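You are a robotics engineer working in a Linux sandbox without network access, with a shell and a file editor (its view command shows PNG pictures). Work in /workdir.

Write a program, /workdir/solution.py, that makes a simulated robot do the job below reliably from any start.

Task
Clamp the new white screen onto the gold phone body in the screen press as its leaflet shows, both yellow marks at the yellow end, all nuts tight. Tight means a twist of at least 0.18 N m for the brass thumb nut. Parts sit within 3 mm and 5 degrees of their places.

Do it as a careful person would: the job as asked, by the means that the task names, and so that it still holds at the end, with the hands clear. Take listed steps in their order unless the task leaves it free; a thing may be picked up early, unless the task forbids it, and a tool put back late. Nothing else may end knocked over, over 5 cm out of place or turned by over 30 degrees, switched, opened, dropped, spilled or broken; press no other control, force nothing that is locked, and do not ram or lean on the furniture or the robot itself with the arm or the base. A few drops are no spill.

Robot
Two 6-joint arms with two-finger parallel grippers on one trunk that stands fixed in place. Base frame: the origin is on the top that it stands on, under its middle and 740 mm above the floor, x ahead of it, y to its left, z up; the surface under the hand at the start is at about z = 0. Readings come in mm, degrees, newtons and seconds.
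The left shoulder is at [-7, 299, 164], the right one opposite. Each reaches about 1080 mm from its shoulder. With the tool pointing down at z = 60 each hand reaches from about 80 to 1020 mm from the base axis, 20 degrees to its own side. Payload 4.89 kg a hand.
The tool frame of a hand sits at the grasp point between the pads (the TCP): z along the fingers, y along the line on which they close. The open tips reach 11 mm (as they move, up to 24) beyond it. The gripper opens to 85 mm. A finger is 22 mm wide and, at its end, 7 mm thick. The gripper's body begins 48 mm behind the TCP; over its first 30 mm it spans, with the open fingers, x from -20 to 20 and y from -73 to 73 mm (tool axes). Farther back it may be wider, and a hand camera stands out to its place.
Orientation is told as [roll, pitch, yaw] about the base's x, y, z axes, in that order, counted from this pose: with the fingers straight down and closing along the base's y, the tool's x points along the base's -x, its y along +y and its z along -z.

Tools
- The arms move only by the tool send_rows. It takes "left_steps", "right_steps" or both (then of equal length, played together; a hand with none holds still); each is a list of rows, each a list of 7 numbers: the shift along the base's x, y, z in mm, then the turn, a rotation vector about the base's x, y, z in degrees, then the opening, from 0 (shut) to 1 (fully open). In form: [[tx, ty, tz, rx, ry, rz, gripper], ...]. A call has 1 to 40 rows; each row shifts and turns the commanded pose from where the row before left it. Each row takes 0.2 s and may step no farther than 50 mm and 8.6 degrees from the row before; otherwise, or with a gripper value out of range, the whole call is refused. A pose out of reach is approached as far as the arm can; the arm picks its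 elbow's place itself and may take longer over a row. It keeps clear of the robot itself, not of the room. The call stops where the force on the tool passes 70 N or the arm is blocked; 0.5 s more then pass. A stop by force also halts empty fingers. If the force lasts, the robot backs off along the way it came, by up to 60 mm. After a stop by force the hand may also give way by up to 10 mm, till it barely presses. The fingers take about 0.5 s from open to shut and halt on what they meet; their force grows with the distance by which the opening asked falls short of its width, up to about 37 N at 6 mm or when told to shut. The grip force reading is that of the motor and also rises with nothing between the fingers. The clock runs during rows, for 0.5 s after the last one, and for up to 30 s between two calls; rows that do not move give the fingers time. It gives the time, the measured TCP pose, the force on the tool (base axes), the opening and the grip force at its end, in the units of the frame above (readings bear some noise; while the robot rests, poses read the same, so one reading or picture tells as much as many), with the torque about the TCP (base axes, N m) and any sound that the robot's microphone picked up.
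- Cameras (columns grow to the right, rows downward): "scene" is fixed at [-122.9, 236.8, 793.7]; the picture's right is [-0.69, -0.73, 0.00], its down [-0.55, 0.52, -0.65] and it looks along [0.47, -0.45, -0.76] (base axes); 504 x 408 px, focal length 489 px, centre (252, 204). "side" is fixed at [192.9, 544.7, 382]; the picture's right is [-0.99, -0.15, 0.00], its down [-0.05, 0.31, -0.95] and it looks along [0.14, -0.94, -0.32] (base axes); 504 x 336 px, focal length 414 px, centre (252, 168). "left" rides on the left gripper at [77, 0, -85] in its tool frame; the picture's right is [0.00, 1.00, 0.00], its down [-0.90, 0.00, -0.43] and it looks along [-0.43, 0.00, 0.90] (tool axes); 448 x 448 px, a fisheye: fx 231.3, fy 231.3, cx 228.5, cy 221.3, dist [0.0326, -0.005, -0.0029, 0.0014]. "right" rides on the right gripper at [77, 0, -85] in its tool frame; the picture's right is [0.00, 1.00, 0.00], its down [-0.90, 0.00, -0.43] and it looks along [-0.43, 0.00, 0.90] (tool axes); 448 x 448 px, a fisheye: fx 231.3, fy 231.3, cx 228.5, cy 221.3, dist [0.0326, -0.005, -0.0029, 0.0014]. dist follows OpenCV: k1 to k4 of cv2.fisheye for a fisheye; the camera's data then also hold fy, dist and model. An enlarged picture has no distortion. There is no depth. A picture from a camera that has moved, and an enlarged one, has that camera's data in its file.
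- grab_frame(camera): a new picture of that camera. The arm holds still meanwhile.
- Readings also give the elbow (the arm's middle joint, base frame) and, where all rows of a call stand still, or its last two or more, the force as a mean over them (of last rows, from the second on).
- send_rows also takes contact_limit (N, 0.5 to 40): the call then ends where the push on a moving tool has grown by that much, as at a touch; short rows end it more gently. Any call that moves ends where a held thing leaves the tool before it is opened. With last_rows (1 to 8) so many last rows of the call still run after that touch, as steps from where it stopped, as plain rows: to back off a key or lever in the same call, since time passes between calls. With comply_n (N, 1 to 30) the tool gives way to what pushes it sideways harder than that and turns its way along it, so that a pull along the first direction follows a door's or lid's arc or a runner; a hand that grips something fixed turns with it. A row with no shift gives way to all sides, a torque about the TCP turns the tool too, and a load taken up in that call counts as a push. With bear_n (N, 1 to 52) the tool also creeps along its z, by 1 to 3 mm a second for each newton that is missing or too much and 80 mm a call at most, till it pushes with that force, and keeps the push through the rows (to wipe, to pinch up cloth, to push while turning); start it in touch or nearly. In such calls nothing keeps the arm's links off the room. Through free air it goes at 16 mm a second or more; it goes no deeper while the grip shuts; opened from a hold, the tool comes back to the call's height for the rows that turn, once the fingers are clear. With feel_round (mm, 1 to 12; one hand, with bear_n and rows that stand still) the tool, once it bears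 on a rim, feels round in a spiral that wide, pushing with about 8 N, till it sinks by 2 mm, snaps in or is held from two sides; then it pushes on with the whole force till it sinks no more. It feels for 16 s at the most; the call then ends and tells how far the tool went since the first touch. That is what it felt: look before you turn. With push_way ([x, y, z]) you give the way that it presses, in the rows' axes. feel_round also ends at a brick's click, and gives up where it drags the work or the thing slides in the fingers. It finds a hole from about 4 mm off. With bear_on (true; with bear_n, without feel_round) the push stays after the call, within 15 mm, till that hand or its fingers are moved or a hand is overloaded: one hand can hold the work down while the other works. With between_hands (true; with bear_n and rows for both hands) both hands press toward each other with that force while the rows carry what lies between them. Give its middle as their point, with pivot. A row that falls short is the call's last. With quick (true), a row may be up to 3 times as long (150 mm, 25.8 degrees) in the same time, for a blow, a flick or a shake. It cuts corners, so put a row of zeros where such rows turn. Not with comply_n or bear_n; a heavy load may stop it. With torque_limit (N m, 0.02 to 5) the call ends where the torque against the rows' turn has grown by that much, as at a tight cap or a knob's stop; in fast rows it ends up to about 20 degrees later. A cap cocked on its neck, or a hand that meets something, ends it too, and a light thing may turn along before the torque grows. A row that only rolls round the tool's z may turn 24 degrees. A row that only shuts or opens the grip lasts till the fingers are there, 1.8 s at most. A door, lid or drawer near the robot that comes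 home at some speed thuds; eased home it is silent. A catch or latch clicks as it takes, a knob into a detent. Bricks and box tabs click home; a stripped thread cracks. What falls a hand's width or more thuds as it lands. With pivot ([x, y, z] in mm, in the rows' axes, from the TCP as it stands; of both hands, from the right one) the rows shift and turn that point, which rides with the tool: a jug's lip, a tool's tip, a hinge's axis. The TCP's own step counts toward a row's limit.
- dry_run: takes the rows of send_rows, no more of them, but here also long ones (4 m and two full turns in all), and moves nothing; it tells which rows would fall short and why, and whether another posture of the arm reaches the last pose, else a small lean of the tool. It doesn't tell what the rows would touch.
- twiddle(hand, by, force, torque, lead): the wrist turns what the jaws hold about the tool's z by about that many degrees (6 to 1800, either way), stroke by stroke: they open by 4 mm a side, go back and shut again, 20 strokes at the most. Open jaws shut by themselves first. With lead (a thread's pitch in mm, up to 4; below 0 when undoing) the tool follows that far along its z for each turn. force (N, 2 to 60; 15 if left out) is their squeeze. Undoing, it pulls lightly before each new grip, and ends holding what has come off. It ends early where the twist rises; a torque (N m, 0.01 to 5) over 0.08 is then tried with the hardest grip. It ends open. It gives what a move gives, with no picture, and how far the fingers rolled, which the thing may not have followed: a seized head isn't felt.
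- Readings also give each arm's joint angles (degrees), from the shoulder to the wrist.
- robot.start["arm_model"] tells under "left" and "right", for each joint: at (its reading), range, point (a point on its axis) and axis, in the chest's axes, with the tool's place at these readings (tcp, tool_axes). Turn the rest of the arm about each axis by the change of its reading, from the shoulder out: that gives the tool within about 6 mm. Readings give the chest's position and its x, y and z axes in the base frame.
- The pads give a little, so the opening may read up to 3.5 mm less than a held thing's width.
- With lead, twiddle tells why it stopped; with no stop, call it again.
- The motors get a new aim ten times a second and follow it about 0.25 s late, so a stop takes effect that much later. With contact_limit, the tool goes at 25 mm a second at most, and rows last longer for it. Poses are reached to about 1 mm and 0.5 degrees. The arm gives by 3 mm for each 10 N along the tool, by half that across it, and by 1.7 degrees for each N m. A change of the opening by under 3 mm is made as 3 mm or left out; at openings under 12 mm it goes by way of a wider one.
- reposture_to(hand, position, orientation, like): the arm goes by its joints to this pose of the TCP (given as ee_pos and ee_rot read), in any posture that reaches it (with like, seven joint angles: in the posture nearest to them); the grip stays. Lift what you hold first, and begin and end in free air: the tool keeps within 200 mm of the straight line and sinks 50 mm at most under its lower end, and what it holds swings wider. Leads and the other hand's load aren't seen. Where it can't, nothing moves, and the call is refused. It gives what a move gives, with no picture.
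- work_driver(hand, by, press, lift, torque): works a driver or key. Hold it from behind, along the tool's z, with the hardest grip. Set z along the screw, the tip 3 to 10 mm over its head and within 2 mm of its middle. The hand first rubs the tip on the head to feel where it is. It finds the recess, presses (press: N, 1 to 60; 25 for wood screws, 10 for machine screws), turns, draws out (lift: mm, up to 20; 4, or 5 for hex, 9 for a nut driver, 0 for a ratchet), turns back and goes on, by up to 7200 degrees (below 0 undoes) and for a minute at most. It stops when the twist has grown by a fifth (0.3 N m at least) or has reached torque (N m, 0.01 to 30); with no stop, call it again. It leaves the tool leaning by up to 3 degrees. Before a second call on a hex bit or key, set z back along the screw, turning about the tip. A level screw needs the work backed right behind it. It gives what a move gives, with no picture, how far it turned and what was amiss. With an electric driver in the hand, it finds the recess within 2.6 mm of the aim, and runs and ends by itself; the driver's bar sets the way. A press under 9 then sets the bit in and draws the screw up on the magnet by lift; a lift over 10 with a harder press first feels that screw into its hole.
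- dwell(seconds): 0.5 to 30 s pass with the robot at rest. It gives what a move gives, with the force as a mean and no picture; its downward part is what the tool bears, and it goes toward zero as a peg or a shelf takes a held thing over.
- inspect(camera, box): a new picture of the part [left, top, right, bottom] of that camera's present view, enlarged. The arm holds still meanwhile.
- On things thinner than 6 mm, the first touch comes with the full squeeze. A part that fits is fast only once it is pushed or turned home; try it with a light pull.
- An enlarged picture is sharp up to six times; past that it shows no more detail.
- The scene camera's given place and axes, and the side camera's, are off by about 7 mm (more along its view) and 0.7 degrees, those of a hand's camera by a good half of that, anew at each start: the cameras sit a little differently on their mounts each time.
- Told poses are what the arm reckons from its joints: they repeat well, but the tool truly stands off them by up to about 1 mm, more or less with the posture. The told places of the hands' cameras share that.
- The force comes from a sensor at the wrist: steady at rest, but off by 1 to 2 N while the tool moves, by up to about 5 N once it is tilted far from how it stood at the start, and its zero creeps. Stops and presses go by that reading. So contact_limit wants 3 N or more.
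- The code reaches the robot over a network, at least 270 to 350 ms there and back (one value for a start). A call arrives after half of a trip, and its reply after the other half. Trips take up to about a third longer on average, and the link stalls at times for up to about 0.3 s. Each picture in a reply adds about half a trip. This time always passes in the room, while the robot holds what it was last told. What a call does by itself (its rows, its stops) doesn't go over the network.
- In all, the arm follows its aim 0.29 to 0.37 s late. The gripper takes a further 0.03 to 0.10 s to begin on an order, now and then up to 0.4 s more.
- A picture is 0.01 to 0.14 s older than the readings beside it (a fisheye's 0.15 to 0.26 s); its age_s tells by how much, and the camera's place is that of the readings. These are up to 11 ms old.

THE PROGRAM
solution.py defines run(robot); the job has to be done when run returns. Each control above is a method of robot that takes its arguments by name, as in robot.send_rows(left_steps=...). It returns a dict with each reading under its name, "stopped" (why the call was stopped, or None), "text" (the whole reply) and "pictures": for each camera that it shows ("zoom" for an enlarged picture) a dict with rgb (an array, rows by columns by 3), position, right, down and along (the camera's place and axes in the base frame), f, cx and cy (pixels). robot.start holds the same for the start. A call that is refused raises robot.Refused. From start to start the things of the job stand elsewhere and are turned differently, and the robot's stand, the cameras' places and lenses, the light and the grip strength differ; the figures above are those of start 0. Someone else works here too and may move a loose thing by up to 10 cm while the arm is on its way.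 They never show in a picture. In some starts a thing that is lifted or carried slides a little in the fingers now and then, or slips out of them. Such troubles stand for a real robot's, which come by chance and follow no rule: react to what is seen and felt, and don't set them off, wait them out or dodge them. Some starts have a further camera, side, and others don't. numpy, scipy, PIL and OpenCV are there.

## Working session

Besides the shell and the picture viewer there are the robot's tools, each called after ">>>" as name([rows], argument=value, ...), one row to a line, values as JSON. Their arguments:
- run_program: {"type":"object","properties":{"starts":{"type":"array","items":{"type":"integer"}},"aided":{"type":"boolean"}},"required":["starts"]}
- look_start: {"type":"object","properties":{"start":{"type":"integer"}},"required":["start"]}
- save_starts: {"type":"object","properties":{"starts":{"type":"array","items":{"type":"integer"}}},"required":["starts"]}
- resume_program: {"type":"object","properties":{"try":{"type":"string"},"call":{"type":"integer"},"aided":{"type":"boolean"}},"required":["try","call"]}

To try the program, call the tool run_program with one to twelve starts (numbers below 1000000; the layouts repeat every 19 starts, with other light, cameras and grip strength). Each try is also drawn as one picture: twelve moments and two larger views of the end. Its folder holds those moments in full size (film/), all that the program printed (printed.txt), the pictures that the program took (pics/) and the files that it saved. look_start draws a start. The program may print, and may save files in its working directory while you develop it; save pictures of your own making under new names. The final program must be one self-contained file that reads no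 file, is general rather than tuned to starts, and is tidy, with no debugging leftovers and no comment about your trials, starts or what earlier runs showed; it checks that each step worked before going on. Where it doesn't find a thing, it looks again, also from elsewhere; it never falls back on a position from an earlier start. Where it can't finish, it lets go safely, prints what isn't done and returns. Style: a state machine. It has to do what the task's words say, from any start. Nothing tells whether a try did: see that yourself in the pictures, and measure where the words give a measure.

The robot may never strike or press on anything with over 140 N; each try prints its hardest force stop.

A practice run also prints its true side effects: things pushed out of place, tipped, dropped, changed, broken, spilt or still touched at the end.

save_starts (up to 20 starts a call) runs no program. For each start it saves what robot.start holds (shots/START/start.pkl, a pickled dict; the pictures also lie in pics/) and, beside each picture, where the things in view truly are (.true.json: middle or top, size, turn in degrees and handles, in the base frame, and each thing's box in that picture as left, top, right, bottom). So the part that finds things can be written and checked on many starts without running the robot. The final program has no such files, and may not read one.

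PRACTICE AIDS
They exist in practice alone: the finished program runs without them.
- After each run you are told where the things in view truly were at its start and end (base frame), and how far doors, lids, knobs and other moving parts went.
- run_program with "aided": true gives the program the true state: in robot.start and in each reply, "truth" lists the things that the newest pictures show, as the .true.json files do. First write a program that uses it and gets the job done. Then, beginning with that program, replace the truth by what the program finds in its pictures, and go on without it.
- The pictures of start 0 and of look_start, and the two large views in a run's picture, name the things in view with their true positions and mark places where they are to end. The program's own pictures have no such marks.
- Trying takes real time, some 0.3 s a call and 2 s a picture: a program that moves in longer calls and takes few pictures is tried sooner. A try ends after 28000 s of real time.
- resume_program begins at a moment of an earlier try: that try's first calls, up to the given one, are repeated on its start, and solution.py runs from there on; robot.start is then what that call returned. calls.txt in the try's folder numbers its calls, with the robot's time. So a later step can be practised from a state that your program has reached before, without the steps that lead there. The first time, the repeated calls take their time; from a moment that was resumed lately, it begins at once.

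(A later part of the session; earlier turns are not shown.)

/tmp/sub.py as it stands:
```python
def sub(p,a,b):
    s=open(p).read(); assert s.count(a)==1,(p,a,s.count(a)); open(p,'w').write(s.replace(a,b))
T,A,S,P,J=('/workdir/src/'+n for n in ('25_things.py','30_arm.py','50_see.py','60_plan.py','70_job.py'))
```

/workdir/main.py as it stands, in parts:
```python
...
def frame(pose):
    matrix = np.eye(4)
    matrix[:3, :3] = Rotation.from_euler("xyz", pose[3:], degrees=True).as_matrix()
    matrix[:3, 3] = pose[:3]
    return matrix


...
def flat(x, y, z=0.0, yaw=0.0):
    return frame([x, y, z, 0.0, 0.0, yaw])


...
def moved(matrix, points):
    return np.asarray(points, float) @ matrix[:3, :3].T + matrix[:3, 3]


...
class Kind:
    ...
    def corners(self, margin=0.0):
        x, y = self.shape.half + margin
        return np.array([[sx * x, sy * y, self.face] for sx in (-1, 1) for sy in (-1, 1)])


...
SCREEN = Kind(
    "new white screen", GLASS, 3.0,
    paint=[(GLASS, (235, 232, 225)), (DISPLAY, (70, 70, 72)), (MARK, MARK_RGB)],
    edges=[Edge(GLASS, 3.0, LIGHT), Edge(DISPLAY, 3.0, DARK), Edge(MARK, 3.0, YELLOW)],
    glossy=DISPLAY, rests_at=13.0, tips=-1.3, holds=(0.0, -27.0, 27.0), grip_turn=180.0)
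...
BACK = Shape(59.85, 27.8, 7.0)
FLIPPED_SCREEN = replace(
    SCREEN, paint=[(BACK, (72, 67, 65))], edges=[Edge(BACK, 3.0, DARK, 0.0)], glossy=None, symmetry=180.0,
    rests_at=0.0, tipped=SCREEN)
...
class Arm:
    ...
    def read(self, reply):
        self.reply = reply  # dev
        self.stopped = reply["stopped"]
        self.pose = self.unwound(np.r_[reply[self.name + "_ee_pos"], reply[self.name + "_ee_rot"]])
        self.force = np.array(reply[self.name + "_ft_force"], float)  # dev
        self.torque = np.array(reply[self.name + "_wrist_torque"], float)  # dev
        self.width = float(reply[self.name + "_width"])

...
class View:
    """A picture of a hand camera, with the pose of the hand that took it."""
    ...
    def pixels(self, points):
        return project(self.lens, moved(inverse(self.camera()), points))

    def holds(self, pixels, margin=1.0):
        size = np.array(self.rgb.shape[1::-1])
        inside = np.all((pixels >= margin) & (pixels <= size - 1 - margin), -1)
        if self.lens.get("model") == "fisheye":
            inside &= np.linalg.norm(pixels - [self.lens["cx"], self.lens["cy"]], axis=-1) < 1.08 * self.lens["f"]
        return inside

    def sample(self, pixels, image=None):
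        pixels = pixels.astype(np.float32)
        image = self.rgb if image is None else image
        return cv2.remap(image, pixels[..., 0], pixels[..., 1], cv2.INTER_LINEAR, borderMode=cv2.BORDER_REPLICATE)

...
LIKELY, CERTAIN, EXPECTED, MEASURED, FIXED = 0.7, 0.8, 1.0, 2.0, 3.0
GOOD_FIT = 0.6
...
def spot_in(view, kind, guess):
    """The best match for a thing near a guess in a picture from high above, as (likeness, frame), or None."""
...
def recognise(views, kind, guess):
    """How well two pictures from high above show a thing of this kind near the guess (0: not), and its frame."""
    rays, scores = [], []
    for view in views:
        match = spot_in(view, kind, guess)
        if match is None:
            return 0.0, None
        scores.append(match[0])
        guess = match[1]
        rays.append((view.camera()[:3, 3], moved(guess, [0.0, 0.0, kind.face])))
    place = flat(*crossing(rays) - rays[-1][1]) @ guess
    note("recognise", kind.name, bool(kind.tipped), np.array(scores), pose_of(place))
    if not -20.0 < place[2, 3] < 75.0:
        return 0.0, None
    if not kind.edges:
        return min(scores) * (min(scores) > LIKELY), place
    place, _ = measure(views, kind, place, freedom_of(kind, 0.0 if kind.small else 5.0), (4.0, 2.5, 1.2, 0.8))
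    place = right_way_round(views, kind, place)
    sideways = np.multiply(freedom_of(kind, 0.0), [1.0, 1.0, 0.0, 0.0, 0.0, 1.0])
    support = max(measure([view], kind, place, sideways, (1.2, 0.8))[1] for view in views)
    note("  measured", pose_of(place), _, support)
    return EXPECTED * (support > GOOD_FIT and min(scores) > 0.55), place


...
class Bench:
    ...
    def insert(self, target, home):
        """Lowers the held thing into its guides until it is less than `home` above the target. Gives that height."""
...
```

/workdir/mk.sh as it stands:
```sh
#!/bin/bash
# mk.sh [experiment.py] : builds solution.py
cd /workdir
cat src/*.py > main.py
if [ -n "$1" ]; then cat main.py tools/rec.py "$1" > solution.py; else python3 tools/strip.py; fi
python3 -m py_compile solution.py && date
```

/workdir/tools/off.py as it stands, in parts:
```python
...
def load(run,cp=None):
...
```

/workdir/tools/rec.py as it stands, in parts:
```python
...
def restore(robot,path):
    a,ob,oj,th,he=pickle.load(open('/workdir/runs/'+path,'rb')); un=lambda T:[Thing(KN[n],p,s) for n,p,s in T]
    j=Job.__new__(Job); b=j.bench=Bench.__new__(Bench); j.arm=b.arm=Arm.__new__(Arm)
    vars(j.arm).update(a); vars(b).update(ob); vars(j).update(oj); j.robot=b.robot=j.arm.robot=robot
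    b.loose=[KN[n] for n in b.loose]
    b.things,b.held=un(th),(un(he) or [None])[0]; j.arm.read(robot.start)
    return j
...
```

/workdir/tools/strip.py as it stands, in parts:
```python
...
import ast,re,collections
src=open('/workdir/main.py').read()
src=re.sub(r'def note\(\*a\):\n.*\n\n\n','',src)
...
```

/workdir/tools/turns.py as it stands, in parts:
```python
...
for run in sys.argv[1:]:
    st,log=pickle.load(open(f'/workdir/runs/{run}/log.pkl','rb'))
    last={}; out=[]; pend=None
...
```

View /tmp/all.png

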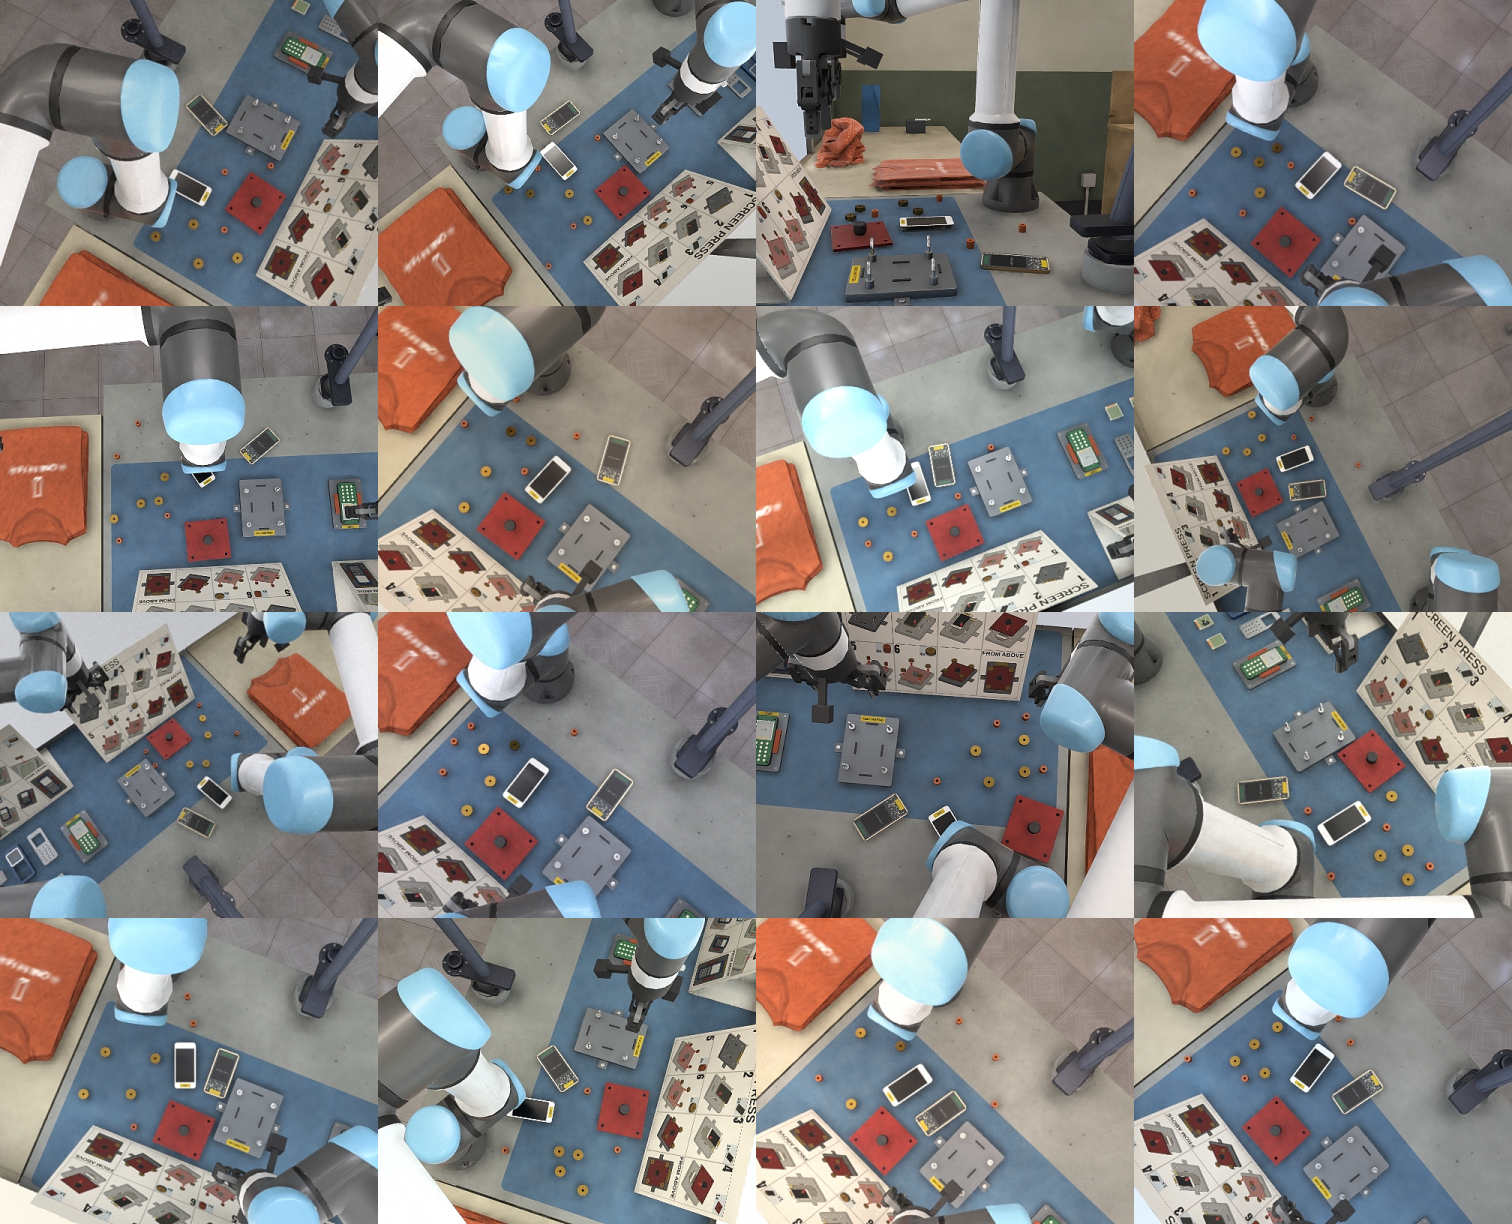

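>>> resume_program(try="038_start14", call=118, aided=true)

```text
start 14: the program ran to its end; ended at 1365 s after 377 calls; force stops 0; side effects: none; picture: runs/048_start14/film.png
truly, at the start (base frame, mm): gold phone body middle [200.0, -13.0, 4.0], turned -120.0 degrees; new white screen middle [303.0, -222.0, 15.0], turned -89.0 degrees; red pressure plate middle [104.0, -185.0, 17.0], turned 9.0 degrees; orange buffer middle [284.0, -126.0, 8.0], turned -12.0 degrees; orange buffer middle [561.0, -372.0, 8.0], turned -146.0 degrees; orange buffer middle [340.0, -104.0, 8.0], turned -50.0 degrees; orange buffer middle [226.0, -288.0, 8.0], turned -62.0 degrees; brass thumb nut middle [398.0, -237.0, 7.0], turned 85.0 degrees; brass thumb nut middle [351.0, -367.0, 7.0], turned -98.0 degrees; brass thumb nut middle [373.0, -303.0, 7.0], turned 92.0 degrees; brass thumb nut middle [444.0, -328.0, 7.0], turned 59.0 degrees; screen press leaflet middle [569.0, -69.0, 133.0], turned -81.0 degrees; folded orange t-shirt middle [270.0, -662.0, 29.0], turned -89.0 degrees; screen rest middle [303.0, -222.0, 7.0], turned -89.0 degrees; folded orange t-shirt middle [277.0, -659.0, 9.0], turned -91.0 degrees
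truly, at the end (base frame, mm): gold phone body middle [356.0, 10.0, 18.0], turned -90.0 degrees; new white screen middle [305.0, -154.0, 11.0], turned 100.0 degrees; red pressure plate middle [104.0, -185.0, 17.0], turned 9.0 degrees; orange buffer middle [290.0, -131.0, 8.0], turned -12.0 degrees; orange buffer middle [561.0, -372.0, 8.0], turned -146.0 degrees; orange buffer middle [341.0, -113.0, 8.0], turned -52.0 degrees; orange buffer middle [226.0, -288.0, 8.0], turned -62.0 degrees; brass thumb nut middle [398.0, -237.0, 7.0], turned 85.0 degrees; brass thumb nut middle [351.0, -367.0, 7.0], turned -98.0 degrees; brass thumb nut middle [373.0, -303.0, 7.0], turned 92.0 degrees; brass thumb nut middle [444.0, -328.0, 7.0], turned 59.0 degrees; screen rest middle [303.0, -222.0, 7.0], turned -89.0 degrees; bar phone leaflet middle [620.0, 415.0, 133.0], turned -90.0 degrees; steel inner frame middle [416.0, 395.0, 4.0], turned -90.0 degrees; screen press leaflet middle [569.0, -69.0, 133.0], turned -81.0 degrees; new display middle [281.0, 410.0, 3.0], turned -90.0 degrees
('lay_screen', '047_start14/cp_0.pkl')
rearrange new white screen True False 78.68
lay screen: the fingers met something on their way down
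rearrange new white screen True False 83.23
lay screen: the fingers met something on their way down
rearrange new white screen True False 85.15
lay screen: the right arm did not arrive (stopped in row 7 (right hand): the held thing left the tool; the com
lay screen: no new white screen is to be seen
lay screen: no new white screen is to be seen
lay screen: no new white screen is to be seen
Not done: lay screen, and the steps after it.
```

```bash
cd /workdir && cut -c1-150 runs/048_start14/notes.txt | grep -v '^seen' | grep -v 'look new white screen False' | head -60; grep '^seen' runs/048_start14/notes.txt | tail -4 | tr ' ' '\n' | grep screen; python3 - <<'E'
import pickle,numpy as np,cv2
st,log=pickle.load(open('runs/048_start14/log.pkl','rb'))
for i,(n,k,o) in enumerate(log):
    if n=='send_rows' and o['stopped']:
        print(i,o['time'],o['right_ee_pos'],o['right_ee_rot'],o['right_ft_force'],o['right_wrist_torque'],o['right_width'],k.get('contact_limit'),o['stopped'][:70])
g=[o['pictures']['right']['rgb'] for n,k,o in log if n=='grab_frame'][-4:]
cv2.imwrite('/tmp/a.png',cv2.cvtColor(np.vstack([np.hstack(g[:2]),np.hstack(g[2:])]),cv2.COLOR_RGB2BGR))
E
```

```text
== lay_screen call 0 t 256.8
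recognise new white screen True [0.67, 0.63] [311.79, -99.37, 10.6, 0.0, 0.0, 180.0]
  measured [310.48, -100.22, 11.64, 15.26, 4.96, -177.52] 0.86 0.88
rearrange new white screen True False 78.68
  look new white screen True [-0.11, 0.09, -0.69, -0.8, 0.18, 0.07] 0.75
lay screen: the fingers met something on their way down
== lay_screen call 54 t 405.1
recognise new white screen True [0.66, 0.63] [311.75, -99.43, 10.61, 0.0, 0.0, 180.0]
  measured [310.53, -100.35, 10.54, 14.89, 5.64, -177.49] 0.85 0.93
rearrange new white screen True False 83.23
  look new white screen True [0.18, 0.13, 0.5, -0.19, -0.9, 0.19] 0.86
lay screen: the fingers met something on their way down
== lay_screen call 100 t 530.8
recognise new white screen True [0.67, 0.63] [311.9, -99.83, 11.68, 0.0, 0.0, 180.0]
  measured [310.71, -100.43, 10.89, 14.88, 6.11, -177.43] 0.92 0.94
rearrange new white screen True False 85.15
  look new white screen True [1.11, 0.6, -0.28, -0.84, -0.99, 0.15] 0.95
  take new white screen [335.2, -94.7, 33.8, 14.2, 13.1, 184.5] [-0.23, -0.5, -1.38, 0.14, -0.23, -360.06] w 55.2 16.7 [-0.4, 0.3, 0.7]
lay screen: the right arm did not arrive (stopped in row 7 (right hand): the held thing left the tool; the commanded pose is now the measured one)
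== lay_screen call 157 t 676.2
recognise new white screen True [0.64, 0.48] [304.57, -157.56, 0.73, 22.0, 0.0, -173.0]
  measured [304.43, -154.66, -6.45, 18.25, 0.09, -169.76] 0.59 0.78
recognise new white screen True [0.57, 0.54] [304.7, -155.8, 10.25, -22.0, 0.0, -173.0]
  measured [304.92, -153.92, 9.66, -21.0, -0.17, -169.77] 0.91 0.92
recognise new white screen False [0.49, 0.46] [354.95, 8.11, 20.3, 0.0, 0.0, 0.2]
  measured [354.17, 8.2, 21.46, 9.57, -1.45, -0.29] 0.62 0.76
recognise new white screen False [0.49, 0.45] [364.16, 18.77, -28.37, 4.8, -21.5, -6.72]
recognise new white screen False [0.51, 0.48] [355.11, 12.92, 10.49, 17.75, -12.97, -2.7]
  measured [354.17, 8.2, 21.46, 9.58, -1.46, -0.29] 0.62 0.76
recognise new white screen False [0.48, 0.48] [448.02, -230.94, 15.46, 0.0, 0.0, -172.0]
  measured [448.84, -233.18, 23.48, 5.24, -9.45, -173.24] 0.14 0.18
recognise new white screen False [0.48, 0.49] [447.75, -236.02, 23.57, 21.97, 1.12, -177.78]
  measured [448.07, -234.55, 27.58, 6.48, -10.04, -174.0] 0.14 0.17
recognise new white screen False [0.48, 0.48] [444.96, -231.21, 21.69, 16.34, 14.73, -172.01]
  measured [445.69, -248.86, 47.62, 26.77, -9.62, 175.81] 0.15 0.15
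recognise new white screen False [0.46, 0.47] [444.85, -230.72, 26.49, 1.21, 21.97, -171.76]
  measured [445.15, -227.22, 35.1, -7.61, -11.42, -167.23] 0.15 0.17
recognise new white screen False [0.47, 0.48] [443.57, -231.03, 30.27, -14.73, 16.34, -171.99]
  measured [443.07, -228.8, 46.45, -4.88, -14.33, -168.37] 0.13 0.18
recognise new white screen False [0.48, 0.49] [447.15, -225.54, 13.62, -21.75, 3.36, -166.65]
  measured [447.47, -224.2, 20.57, -15.06, -6.43, -165.13] 0.16 0.18
recognise new white screen False [0.47, 0.47] [450.35, -221.08, 4.84, -18.39, -12.04, -163.18]
  measured [447.94, -225.91, 31.93, -12.0, -16.53, -164.3] 0.14 0.17
recognise new white screen False [0.48, 0.47] [451.46, -237.9, 23.62, 17.07, -13.87, 179.05]
  measured [450.99, -240.59, 30.48, 13.59, -17.09, -178.48] 0.14 0.19
examine: nothing new white screen 0.55 [378.74, 29.64, 13.0, 0.0, 0.0, -13.0]
examine: nothing new white screen 0.55 [204.39, -383.78, 0.0, 0.0, 0.0, -13.0]
examine: nothing new white screen 0.54 [339.75, -260.16, 13.0, 0.0, 0.0, -52.0]
lay screen: no new white screen is to be seen
== lay_screen call 228 t 899.8
recognise new white screen False [0.48, 0.46] [356.03, 10.47, 16.03, 0.0, 0.0, 0.2]
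  measured [353.8, 7.96, 21.87, 9.19, -1.15, -0.16] 0.63 0.77
recognise new white screen False [0.49, 0.46] [365.21, 21.22, -32.4, 4.8, -21.5, -6.72]
recognise new white screen False [0.52, 0.47] [352.78, 10.26, 16.87, 17.75, -12.97, -2.7]
  measured [353.8, 7.96, 21.86, 9.2, -1.16, -0.16] 0.63 0.77
recognise new white screen True [0.58, 0.55] [304.94, -156.15, 10.25, 22.0, 0.0, 11.0]
  measured [304.93, -153.41, 9.4, 20.98, 0.22, 10.22] 0.9 0.92
recognise new white screen True [0.63, 0.49] [304.71, -156.52, 0.01, -21.97, -1.12, 8.22]
  measured [304.23, -154.18, -6.77, -18.15, 0.5, 10.23] 0.58 0.77
recognise new white screen False [0.48, 0.48] [447.35, -230.95, 20.15, 0.0, 0.0, -173.0]
50 399.0 [335.5, -92.2, 36.8] [-14.6, -12.8, 4.4] [-1.7, 0.9, 1.3] [-0.1, -0.19, 0.04] 65.3 5.0 stopped in row 6 (right hand): the force on the tool changed by as muc
96 524.8 [334.7, -93.5, 37.0] [-14.7, 9.7, -1.7] [-1.4, -1.7, 0.6] [0.14, -0.18, 0.06] 65.3 5.0 stopped in row 6 (right hand): the force on the tool changed by as muc
142 653.8 [334.6, -95.6, 34.0] [14.3, 12.6, -175.4] [-1.9, -1.9, 0.2] [-0.07, -0.16, 0.06] 64.7 5.0 stopped in row 7 (right hand): the force on the tool changed by as muc
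153 671.0 [285.5, -179.4, 114.9] [13.6, 13.1, 173.5] [-0.4, 0.0, -0.4] [0.01, -0.05, 0.0] 46.4 None stopped in row 7 (right hand): the held thing left the tool; the comma
```

View /tmp/a.png

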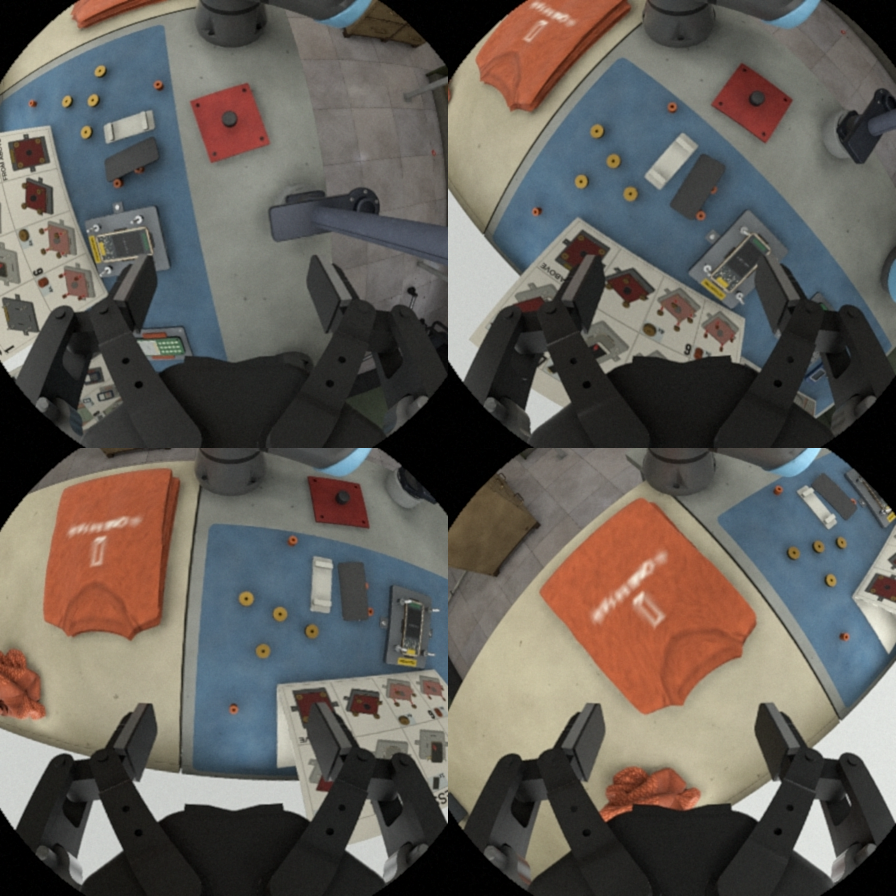

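```bash
cd /workdir && cat > /tmp/col.py <<'E'
import sys,pickle,glob,re,numpy as np
exec(open('/workdir/main.py').read()+open('/workdir/tools/rec.py').read())
class R: pass
def views(run,cp):
    st,log=pickle.load(open(f'/workdir/runs/{run}/log.pkl','rb')); r=R(); r.start=st
    j=restore(r,f'{run}/{cp}'); arm=j.arm
    for i,(n,k,o) in enumerate(log):
        if 'right_ee_pos' in o: arm.read(o)
        if n in('grab_frame','inspect'):
            v=View(o['pictures']['right' if n=='grab_frame' else 'zoom'],arm); yield i,n,v
cases=[('048_start14',(0,50),frame([310.5,-100.3,10.9,15,5.5,-177.5])),('048_start14',(160,400),frame([304.9,-153.7,9.5,-21,0,-169.8])),('047_start14',(292,330),flat(416,-411.3,0,90.3))]
for run,(a,b),pl in cases:
    V=[(i,n,v) for i,n,v in views(run,'cp_0.pkl') if a<=i<b and v.hand[2,3]>300 and v.holds(v.pixels(moved(pl,SCREEN.corners()))).all()][:8]
    ins=np.array([[(x,y,3) for x in range(-50,51,10) for y in(-15,0,15)]]); out=np.array([[(x,y,0) for x in (-66,66) for y in range(-20,21,5)]])
    print(run,[(np.median(v.sample(v.pixels(moved(pl,ins)))[0],0).round().tolist(),np.median(v.sample(v.pixels(moved(pl,out)))[0],0).round().tolist()) for _,_,v in V[:4]])
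    for c in [(72,67,65),(85,82,82),(95,92,92),(80,80,84),(90,90,94),(70,70,74)]:
        k=replace(FLIPPED_SCREEN,paint=[(BACK,c)])
        print('  ',c,[round((spot_in(v,k,pl) or [0])[0],2) for _,_,v in V])
E
python3 /tmp/col.py
```

```text
048_start14 [([54.0, 55.0, 54.0], [66.0, 84.0, 95.0]), ([50.0, 51.0, 50.0], [72.0, 91.0, 105.0]), ([40.0, 41.0, 41.0], [64.0, 82.0, 95.0]), ([37.0, 39.0, 39.0], [63.0, 78.0, 91.0])]
   (72, 67, 65) [0.59, 0.73, 0.55, 0.5, 0.69, 0.71, 0.56, 0.68]
   (85, 82, 82) [0.55, 0.67, 0.48, 0, 0.61, 0.66, 0.52, 0.61]
   (95, 92, 92) [0.55, 0.61, 0, 0, 0.56, 0.64, 0.52, 0.57]
   (80, 80, 84) [0.5, 0.65, 0.48, 0, 0.59, 0.63, 0.48, 0.6]
   (90, 90, 94) [0.53, 0.61, 0, 0, 0.55, 0.63, 0.5, 0.57]
   (70, 70, 74) [0.54, 0.7, 0.53, 0.49, 0.67, 0.68, 0.53, 0.66]
048_start14 [([63.0, 64.0, 63.0], [71.0, 92.0, 107.0]), ([64.0, 64.0, 62.0], [65.0, 84.0, 99.0]), ([67.0, 68.0, 66.0], [69.0, 89.0, 103.0]), ([65.0, 66.0, 66.0], [113.0, 148.0, 167.0])]
   (72, 67, 65) [0.55, 0.61, 0.66, 0.46, 0.64, 0.59, 0.45, 0]
   (85, 82, 82) [0.52, 0.58, 0.64, 0, 0.61, 0.56, 0.45, 0]
   (95, 92, 92) [0.5, 0.57, 0.64, 0, 0.62, 0.54, 0.46, 0]
   (80, 80, 84) [0.48, 0.53, 0.59, 0, 0.56, 0.52, 0, 0]
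   (90, 90, 94) [0.5, 0.55, 0.62, 0, 0.59, 0.53, 0, 0]
   (70, 70, 74) [0.51, 0.56, 0.61, 0, 0.59, 0.54, 0, 0]
047_start14 [([73.0, 74.0, 73.0], [83.0, 90.0, 89.0]), ([67.0, 68.0, 66.0], [68.0, 77.0, 78.0]), ([66.0, 66.0, 65.0], [68.0, 77.0, 79.0]), ([66.0, 67.0, 67.0], [73.0, 82.0, 80.0])]
   (72, 67, 65) [0.68, 0.79, 0.83, 0.77, 0.82, 0.79, 0.64, 0.77]
   (85, 82, 82) [0.67, 0.77, 0.78, 0.76, 0.81, 0.8, 0.65, 0.76]
   (95, 92, 92) [0.63, 0.71, 0.71, 0.71, 0.78, 0.77, 0.64, 0.71]
   (80, 80, 84) [0.64, 0.73, 0.76, 0.74, 0.78, 0.75, 0.61, 0.73]
   (90, 90, 94) [0.64, 0.72, 0.72, 0.73, 0.78, 0.76, 0.65, 0.72]
   (70, 70, 74) [0.65, 0.76, 0.8, 0.76, 0.79, 0.76, 0.61, 0.75]
```

```bash
cd /workdir && python3 - <<'E'
import sys; sys.path.insert(0,'/tmp')
from sub import *
sub(S,"""    return EXPECTED * (support > GOOD_FIT and min(scores) > 0.55), place
""","""    return EXPECTED * (support > GOOD_FIT and min(scores) > (0.48 if support > 0.87 else 0.55)), place
""")
sub(T,"(BACK, (72, 67, 65))","(BACK, (68, 63, 61))")
E
./mk.sh /tmp/res.py
```

```text
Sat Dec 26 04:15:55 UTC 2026
```

>>> resume_program(try="048_start14", call=157, aided=true)

```text
start 14: the program ran to its end; ended at 375 s after 0 calls; force stops 0; side effects: none; picture: runs/049_start14/film.png
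truly, at the start (base frame, mm): gold phone body middle [200.0, -13.0, 4.0], turned -120.0 degrees; new white screen middle [303.0, -222.0, 15.0], turned -89.0 degrees; red pressure plate middle [104.0, -185.0, 17.0], turned 9.0 degrees; orange buffer middle [284.0, -126.0, 8.0], turned -12.0 degrees; orange buffer middle [561.0, -372.0, 8.0], turned -146.0 degrees; orange buffer middle [340.0, -104.0, 8.0], turned -50.0 degrees; orange buffer middle [226.0, -288.0, 8.0], turned -62.0 degrees; brass thumb nut middle [398.0, -237.0, 7.0], turned 85.0 degrees; brass thumb nut middle [351.0, -367.0, 7.0], turned -98.0 degrees; brass thumb nut middle [373.0, -303.0, 7.0], turned 92.0 degrees; brass thumb nut middle [444.0, -328.0, 7.0], turned 59.0 degrees; screen press leaflet middle [569.0, -69.0, 133.0], turned -81.0 degrees; folded orange t-shirt middle [270.0, -662.0, 29.0], turned -89.0 degrees; screen rest middle [303.0, -222.0, 7.0], turned -89.0 degrees; folded orange t-shirt middle [277.0, -659.0, 9.0], turned -91.0 degrees
truly, at the end (base frame, mm): gold phone body middle [356.0, 10.0, 18.0], turned -90.0 degrees; new white screen middle [311.0, -100.0, 13.0], turned 91.0 degrees; red pressure plate middle [104.0, -185.0, 17.0], turned 9.0 degrees; orange buffer middle [286.0, -135.0, 8.0], turned -11.0 degrees; orange buffer middle [561.0, -372.0, 8.0], turned -146.0 degrees; orange buffer middle [226.0, -288.0, 8.0], turned -62.0 degrees; brass thumb nut middle [398.0, -237.0, 7.0], turned 85.0 degrees; brass thumb nut middle [351.0, -367.0, 7.0], turned -98.0 degrees; brass thumb nut middle [373.0, -303.0, 7.0], turned 92.0 degrees; brass thumb nut middle [444.0, -328.0, 7.0], turned 59.0 degrees; bar phone leaflet middle [620.0, 415.0, 133.0], turned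 -90.0 degrees; steel inner frame middle [416.0, 395.0, 4.0], turned -90.0 degrees; new display middle [281.0, 410.0, 3.0], turned -90.0 degrees; number keypad middle [416.0, 555.0, 3.0], turned -90.0 degrees; cracked display middle [281.0, 490.0, 3.0], turned -90.0 degrees; call key strip middle [346.0, 555.0, 3.0], turned -90.0 degrees
None
Traceback (most recent call last):
  File "solution.py", line 1550, in run
    try: exp(r)
         ~~~^^^
  File "solution.py", line 1561, in exp
    print(best); watch(); j=restore(robot,best[1]); done=[0]
                                          ~~~~^^^
TypeError: 'NoneType' object is not subscriptable
```

>>> resume_program(try="048_start14", call=275, aided=true)

```text
start 14: the program ran to its end; ended at 684 s after 0 calls; force stops 0; side effects: none; picture: runs/050_start14/film.png
truly, at the start (base frame, mm): gold phone body middle [200.0, -13.0, 4.0], turned -120.0 degrees; new white screen middle [303.0, -222.0, 15.0], turned -89.0 degrees; red pressure plate middle [104.0, -185.0, 17.0], turned 9.0 degrees; orange buffer middle [284.0, -126.0, 8.0], turned -12.0 degrees; orange buffer middle [561.0, -372.0, 8.0], turned -146.0 degrees; orange buffer middle [340.0, -104.0, 8.0], turned -50.0 degrees; orange buffer middle [226.0, -288.0, 8.0], turned -62.0 degrees; brass thumb nut middle [398.0, -237.0, 7.0], turned 85.0 degrees; brass thumb nut middle [351.0, -367.0, 7.0], turned -98.0 degrees; brass thumb nut middle [373.0, -303.0, 7.0], turned 92.0 degrees; brass thumb nut middle [444.0, -328.0, 7.0], turned 59.0 degrees; screen press leaflet middle [569.0, -69.0, 133.0], turned -81.0 degrees; folded orange t-shirt middle [270.0, -662.0, 29.0], turned -89.0 degrees; screen rest middle [303.0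, -222.0, 7.0], turned -89.0 degrees; folded orange t-shirt middle [277.0, -659.0, 9.0], turned -91.0 degrees
truly, at the end (base frame, mm): gold phone body middle [356.0, 10.0, 18.0], turned -90.0 degrees; new white screen middle [304.0, -310.0, 9.0], turned -160.0 degrees; red pressure plate middle [104.0, -185.0, 17.0], turned 9.0 degrees; orange buffer middle [286.0, -135.0, 8.0], turned -11.0 degrees; orange buffer middle [561.0, -372.0, 8.0], turned -146.0 degrees; orange buffer middle [341.0, -113.0, 8.0], turned -52.0 degrees; orange buffer middle [226.0, -288.0, 8.0], turned -62.0 degrees; brass thumb nut middle [398.0, -237.0, 7.0], turned 85.0 degrees; brass thumb nut middle [351.0, -367.0, 7.0], turned -98.0 degrees; brass thumb nut middle [373.0, -303.0, 7.0], turned 92.0 degrees; brass thumb nut middle [444.0, -328.0, 7.0], turned 59.0 degrees; screen rest middle [303.0, -222.0, 7.0], turned -89.0 degrees; screen press leaflet middle [569.0, -69.0, 133.0], turned -81.0 degrees; bar phone leaflet middle [620.0, 415.0, 133.0], turned -90.0 degrees; folded orange t-shirt middle [277.0, -659.0, 9.0], turned -91.0 degrees; steel inner frame middle [416.0, 395.0, 4.0], turned -90.0 degrees
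None
Traceback (most recent call last):
  File "solution.py", line 1550, in run
    try: exp(r)
         ~~~^^^
  File "solution.py", line 1561, in exp
    print(best); watch(); j=restore(robot,best[1]); done=[0]
                                          ~~~~^^^
TypeError: 'NoneType' object is not subscriptable
```

```bash
cd /workdir && sed "s#    print(best); watch()#    best=('lay_screen','048_start14/cp_157.pkl'); watch()#; s#done=\[0\]#done=[0]; j.arm.aim=j.arm.pose.copy(); j.bench.held=None#" /tmp/res.py > /tmp/res2.py && ./mk.sh /tmp/res2.py
```

```text
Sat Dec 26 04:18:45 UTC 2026
```

>>> resume_program(try="048_start14", call=275, aided=true)

```text
start 14: the program ran to its end; ended at 999 s after 139 calls; force stops 0; side effects: none; picture: runs/051_start14/film.png
truly, at the start (base frame, mm): gold phone body middle [200.0, -13.0, 4.0], turned -120.0 degrees; new white screen middle [303.0, -222.0, 15.0], turned -89.0 degrees; red pressure plate middle [104.0, -185.0, 17.0], turned 9.0 degrees; orange buffer middle [284.0, -126.0, 8.0], turned -12.0 degrees; orange buffer middle [561.0, -372.0, 8.0], turned -146.0 degrees; orange buffer middle [340.0, -104.0, 8.0], turned -50.0 degrees; orange buffer middle [226.0, -288.0, 8.0], turned -62.0 degrees; brass thumb nut middle [398.0, -237.0, 7.0], turned 85.0 degrees; brass thumb nut middle [351.0, -367.0, 7.0], turned -98.0 degrees; brass thumb nut middle [373.0, -303.0, 7.0], turned 92.0 degrees; brass thumb nut middle [444.0, -328.0, 7.0], turned 59.0 degrees; screen press leaflet middle [569.0, -69.0, 133.0], turned -81.0 degrees; folded orange t-shirt middle [270.0, -662.0, 29.0], turned -89.0 degrees; screen rest middle [303.0, -222.0, 7.0], turned -89.0 degrees; folded orange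 t-shirt middle [277.0, -659.0, 9.0], turned -91.0 degrees
truly, at the end (base frame, mm): gold phone body middle [357.0, 10.0, 18.0], turned -91.0 degrees; new white screen middle [356.0, 10.0, 22.0], turned -91.0 degrees; red pressure plate middle [104.0, -185.0, 17.0], turned 9.0 degrees; orange buffer middle [286.0, -135.0, 8.0], turned -11.0 degrees; orange buffer middle [561.0, -372.0, 8.0], turned -146.0 degrees; orange buffer middle [341.0, -113.0, 8.0], turned -52.0 degrees; orange buffer middle [226.0, -288.0, 8.0], turned -62.0 degrees; brass thumb nut middle [398.0, -237.0, 7.0], turned 85.0 degrees; brass thumb nut middle [352.0, -367.0, 7.0], turned -98.0 degrees; brass thumb nut middle [373.0, -303.0, 7.0], turned 92.0 degrees; brass thumb nut middle [444.0, -328.0, 7.0], turned 59.0 degrees; screen press leaflet middle [569.0, -69.0, 133.0], turned -81.0 degrees; rear housing middle [356.0, 270.0, 14.0], turned -90.0 degrees; screen rest middle [303.0, -222.0, 7.0], turned -89.0 degrees; bar phone leaflet middle [620.0, 415.0, 133.0], turned -90.0 degrees; steel inner frame middle [416.0, 395.0, 4.0], turned -90.0 degrees
rearrange new white screen True False 7.94
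rearrange new white screen True False 5.68
rearrange new white screen True True 6.33
ok
```

```bash
cd /workdir && sed -i 's/^SEED=2;/SEED=3;/' /tmp/chaos2.py && ./mk.sh /tmp/chaos2.py && cp -r src /tmp/src_051
```

```text
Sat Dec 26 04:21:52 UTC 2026
```

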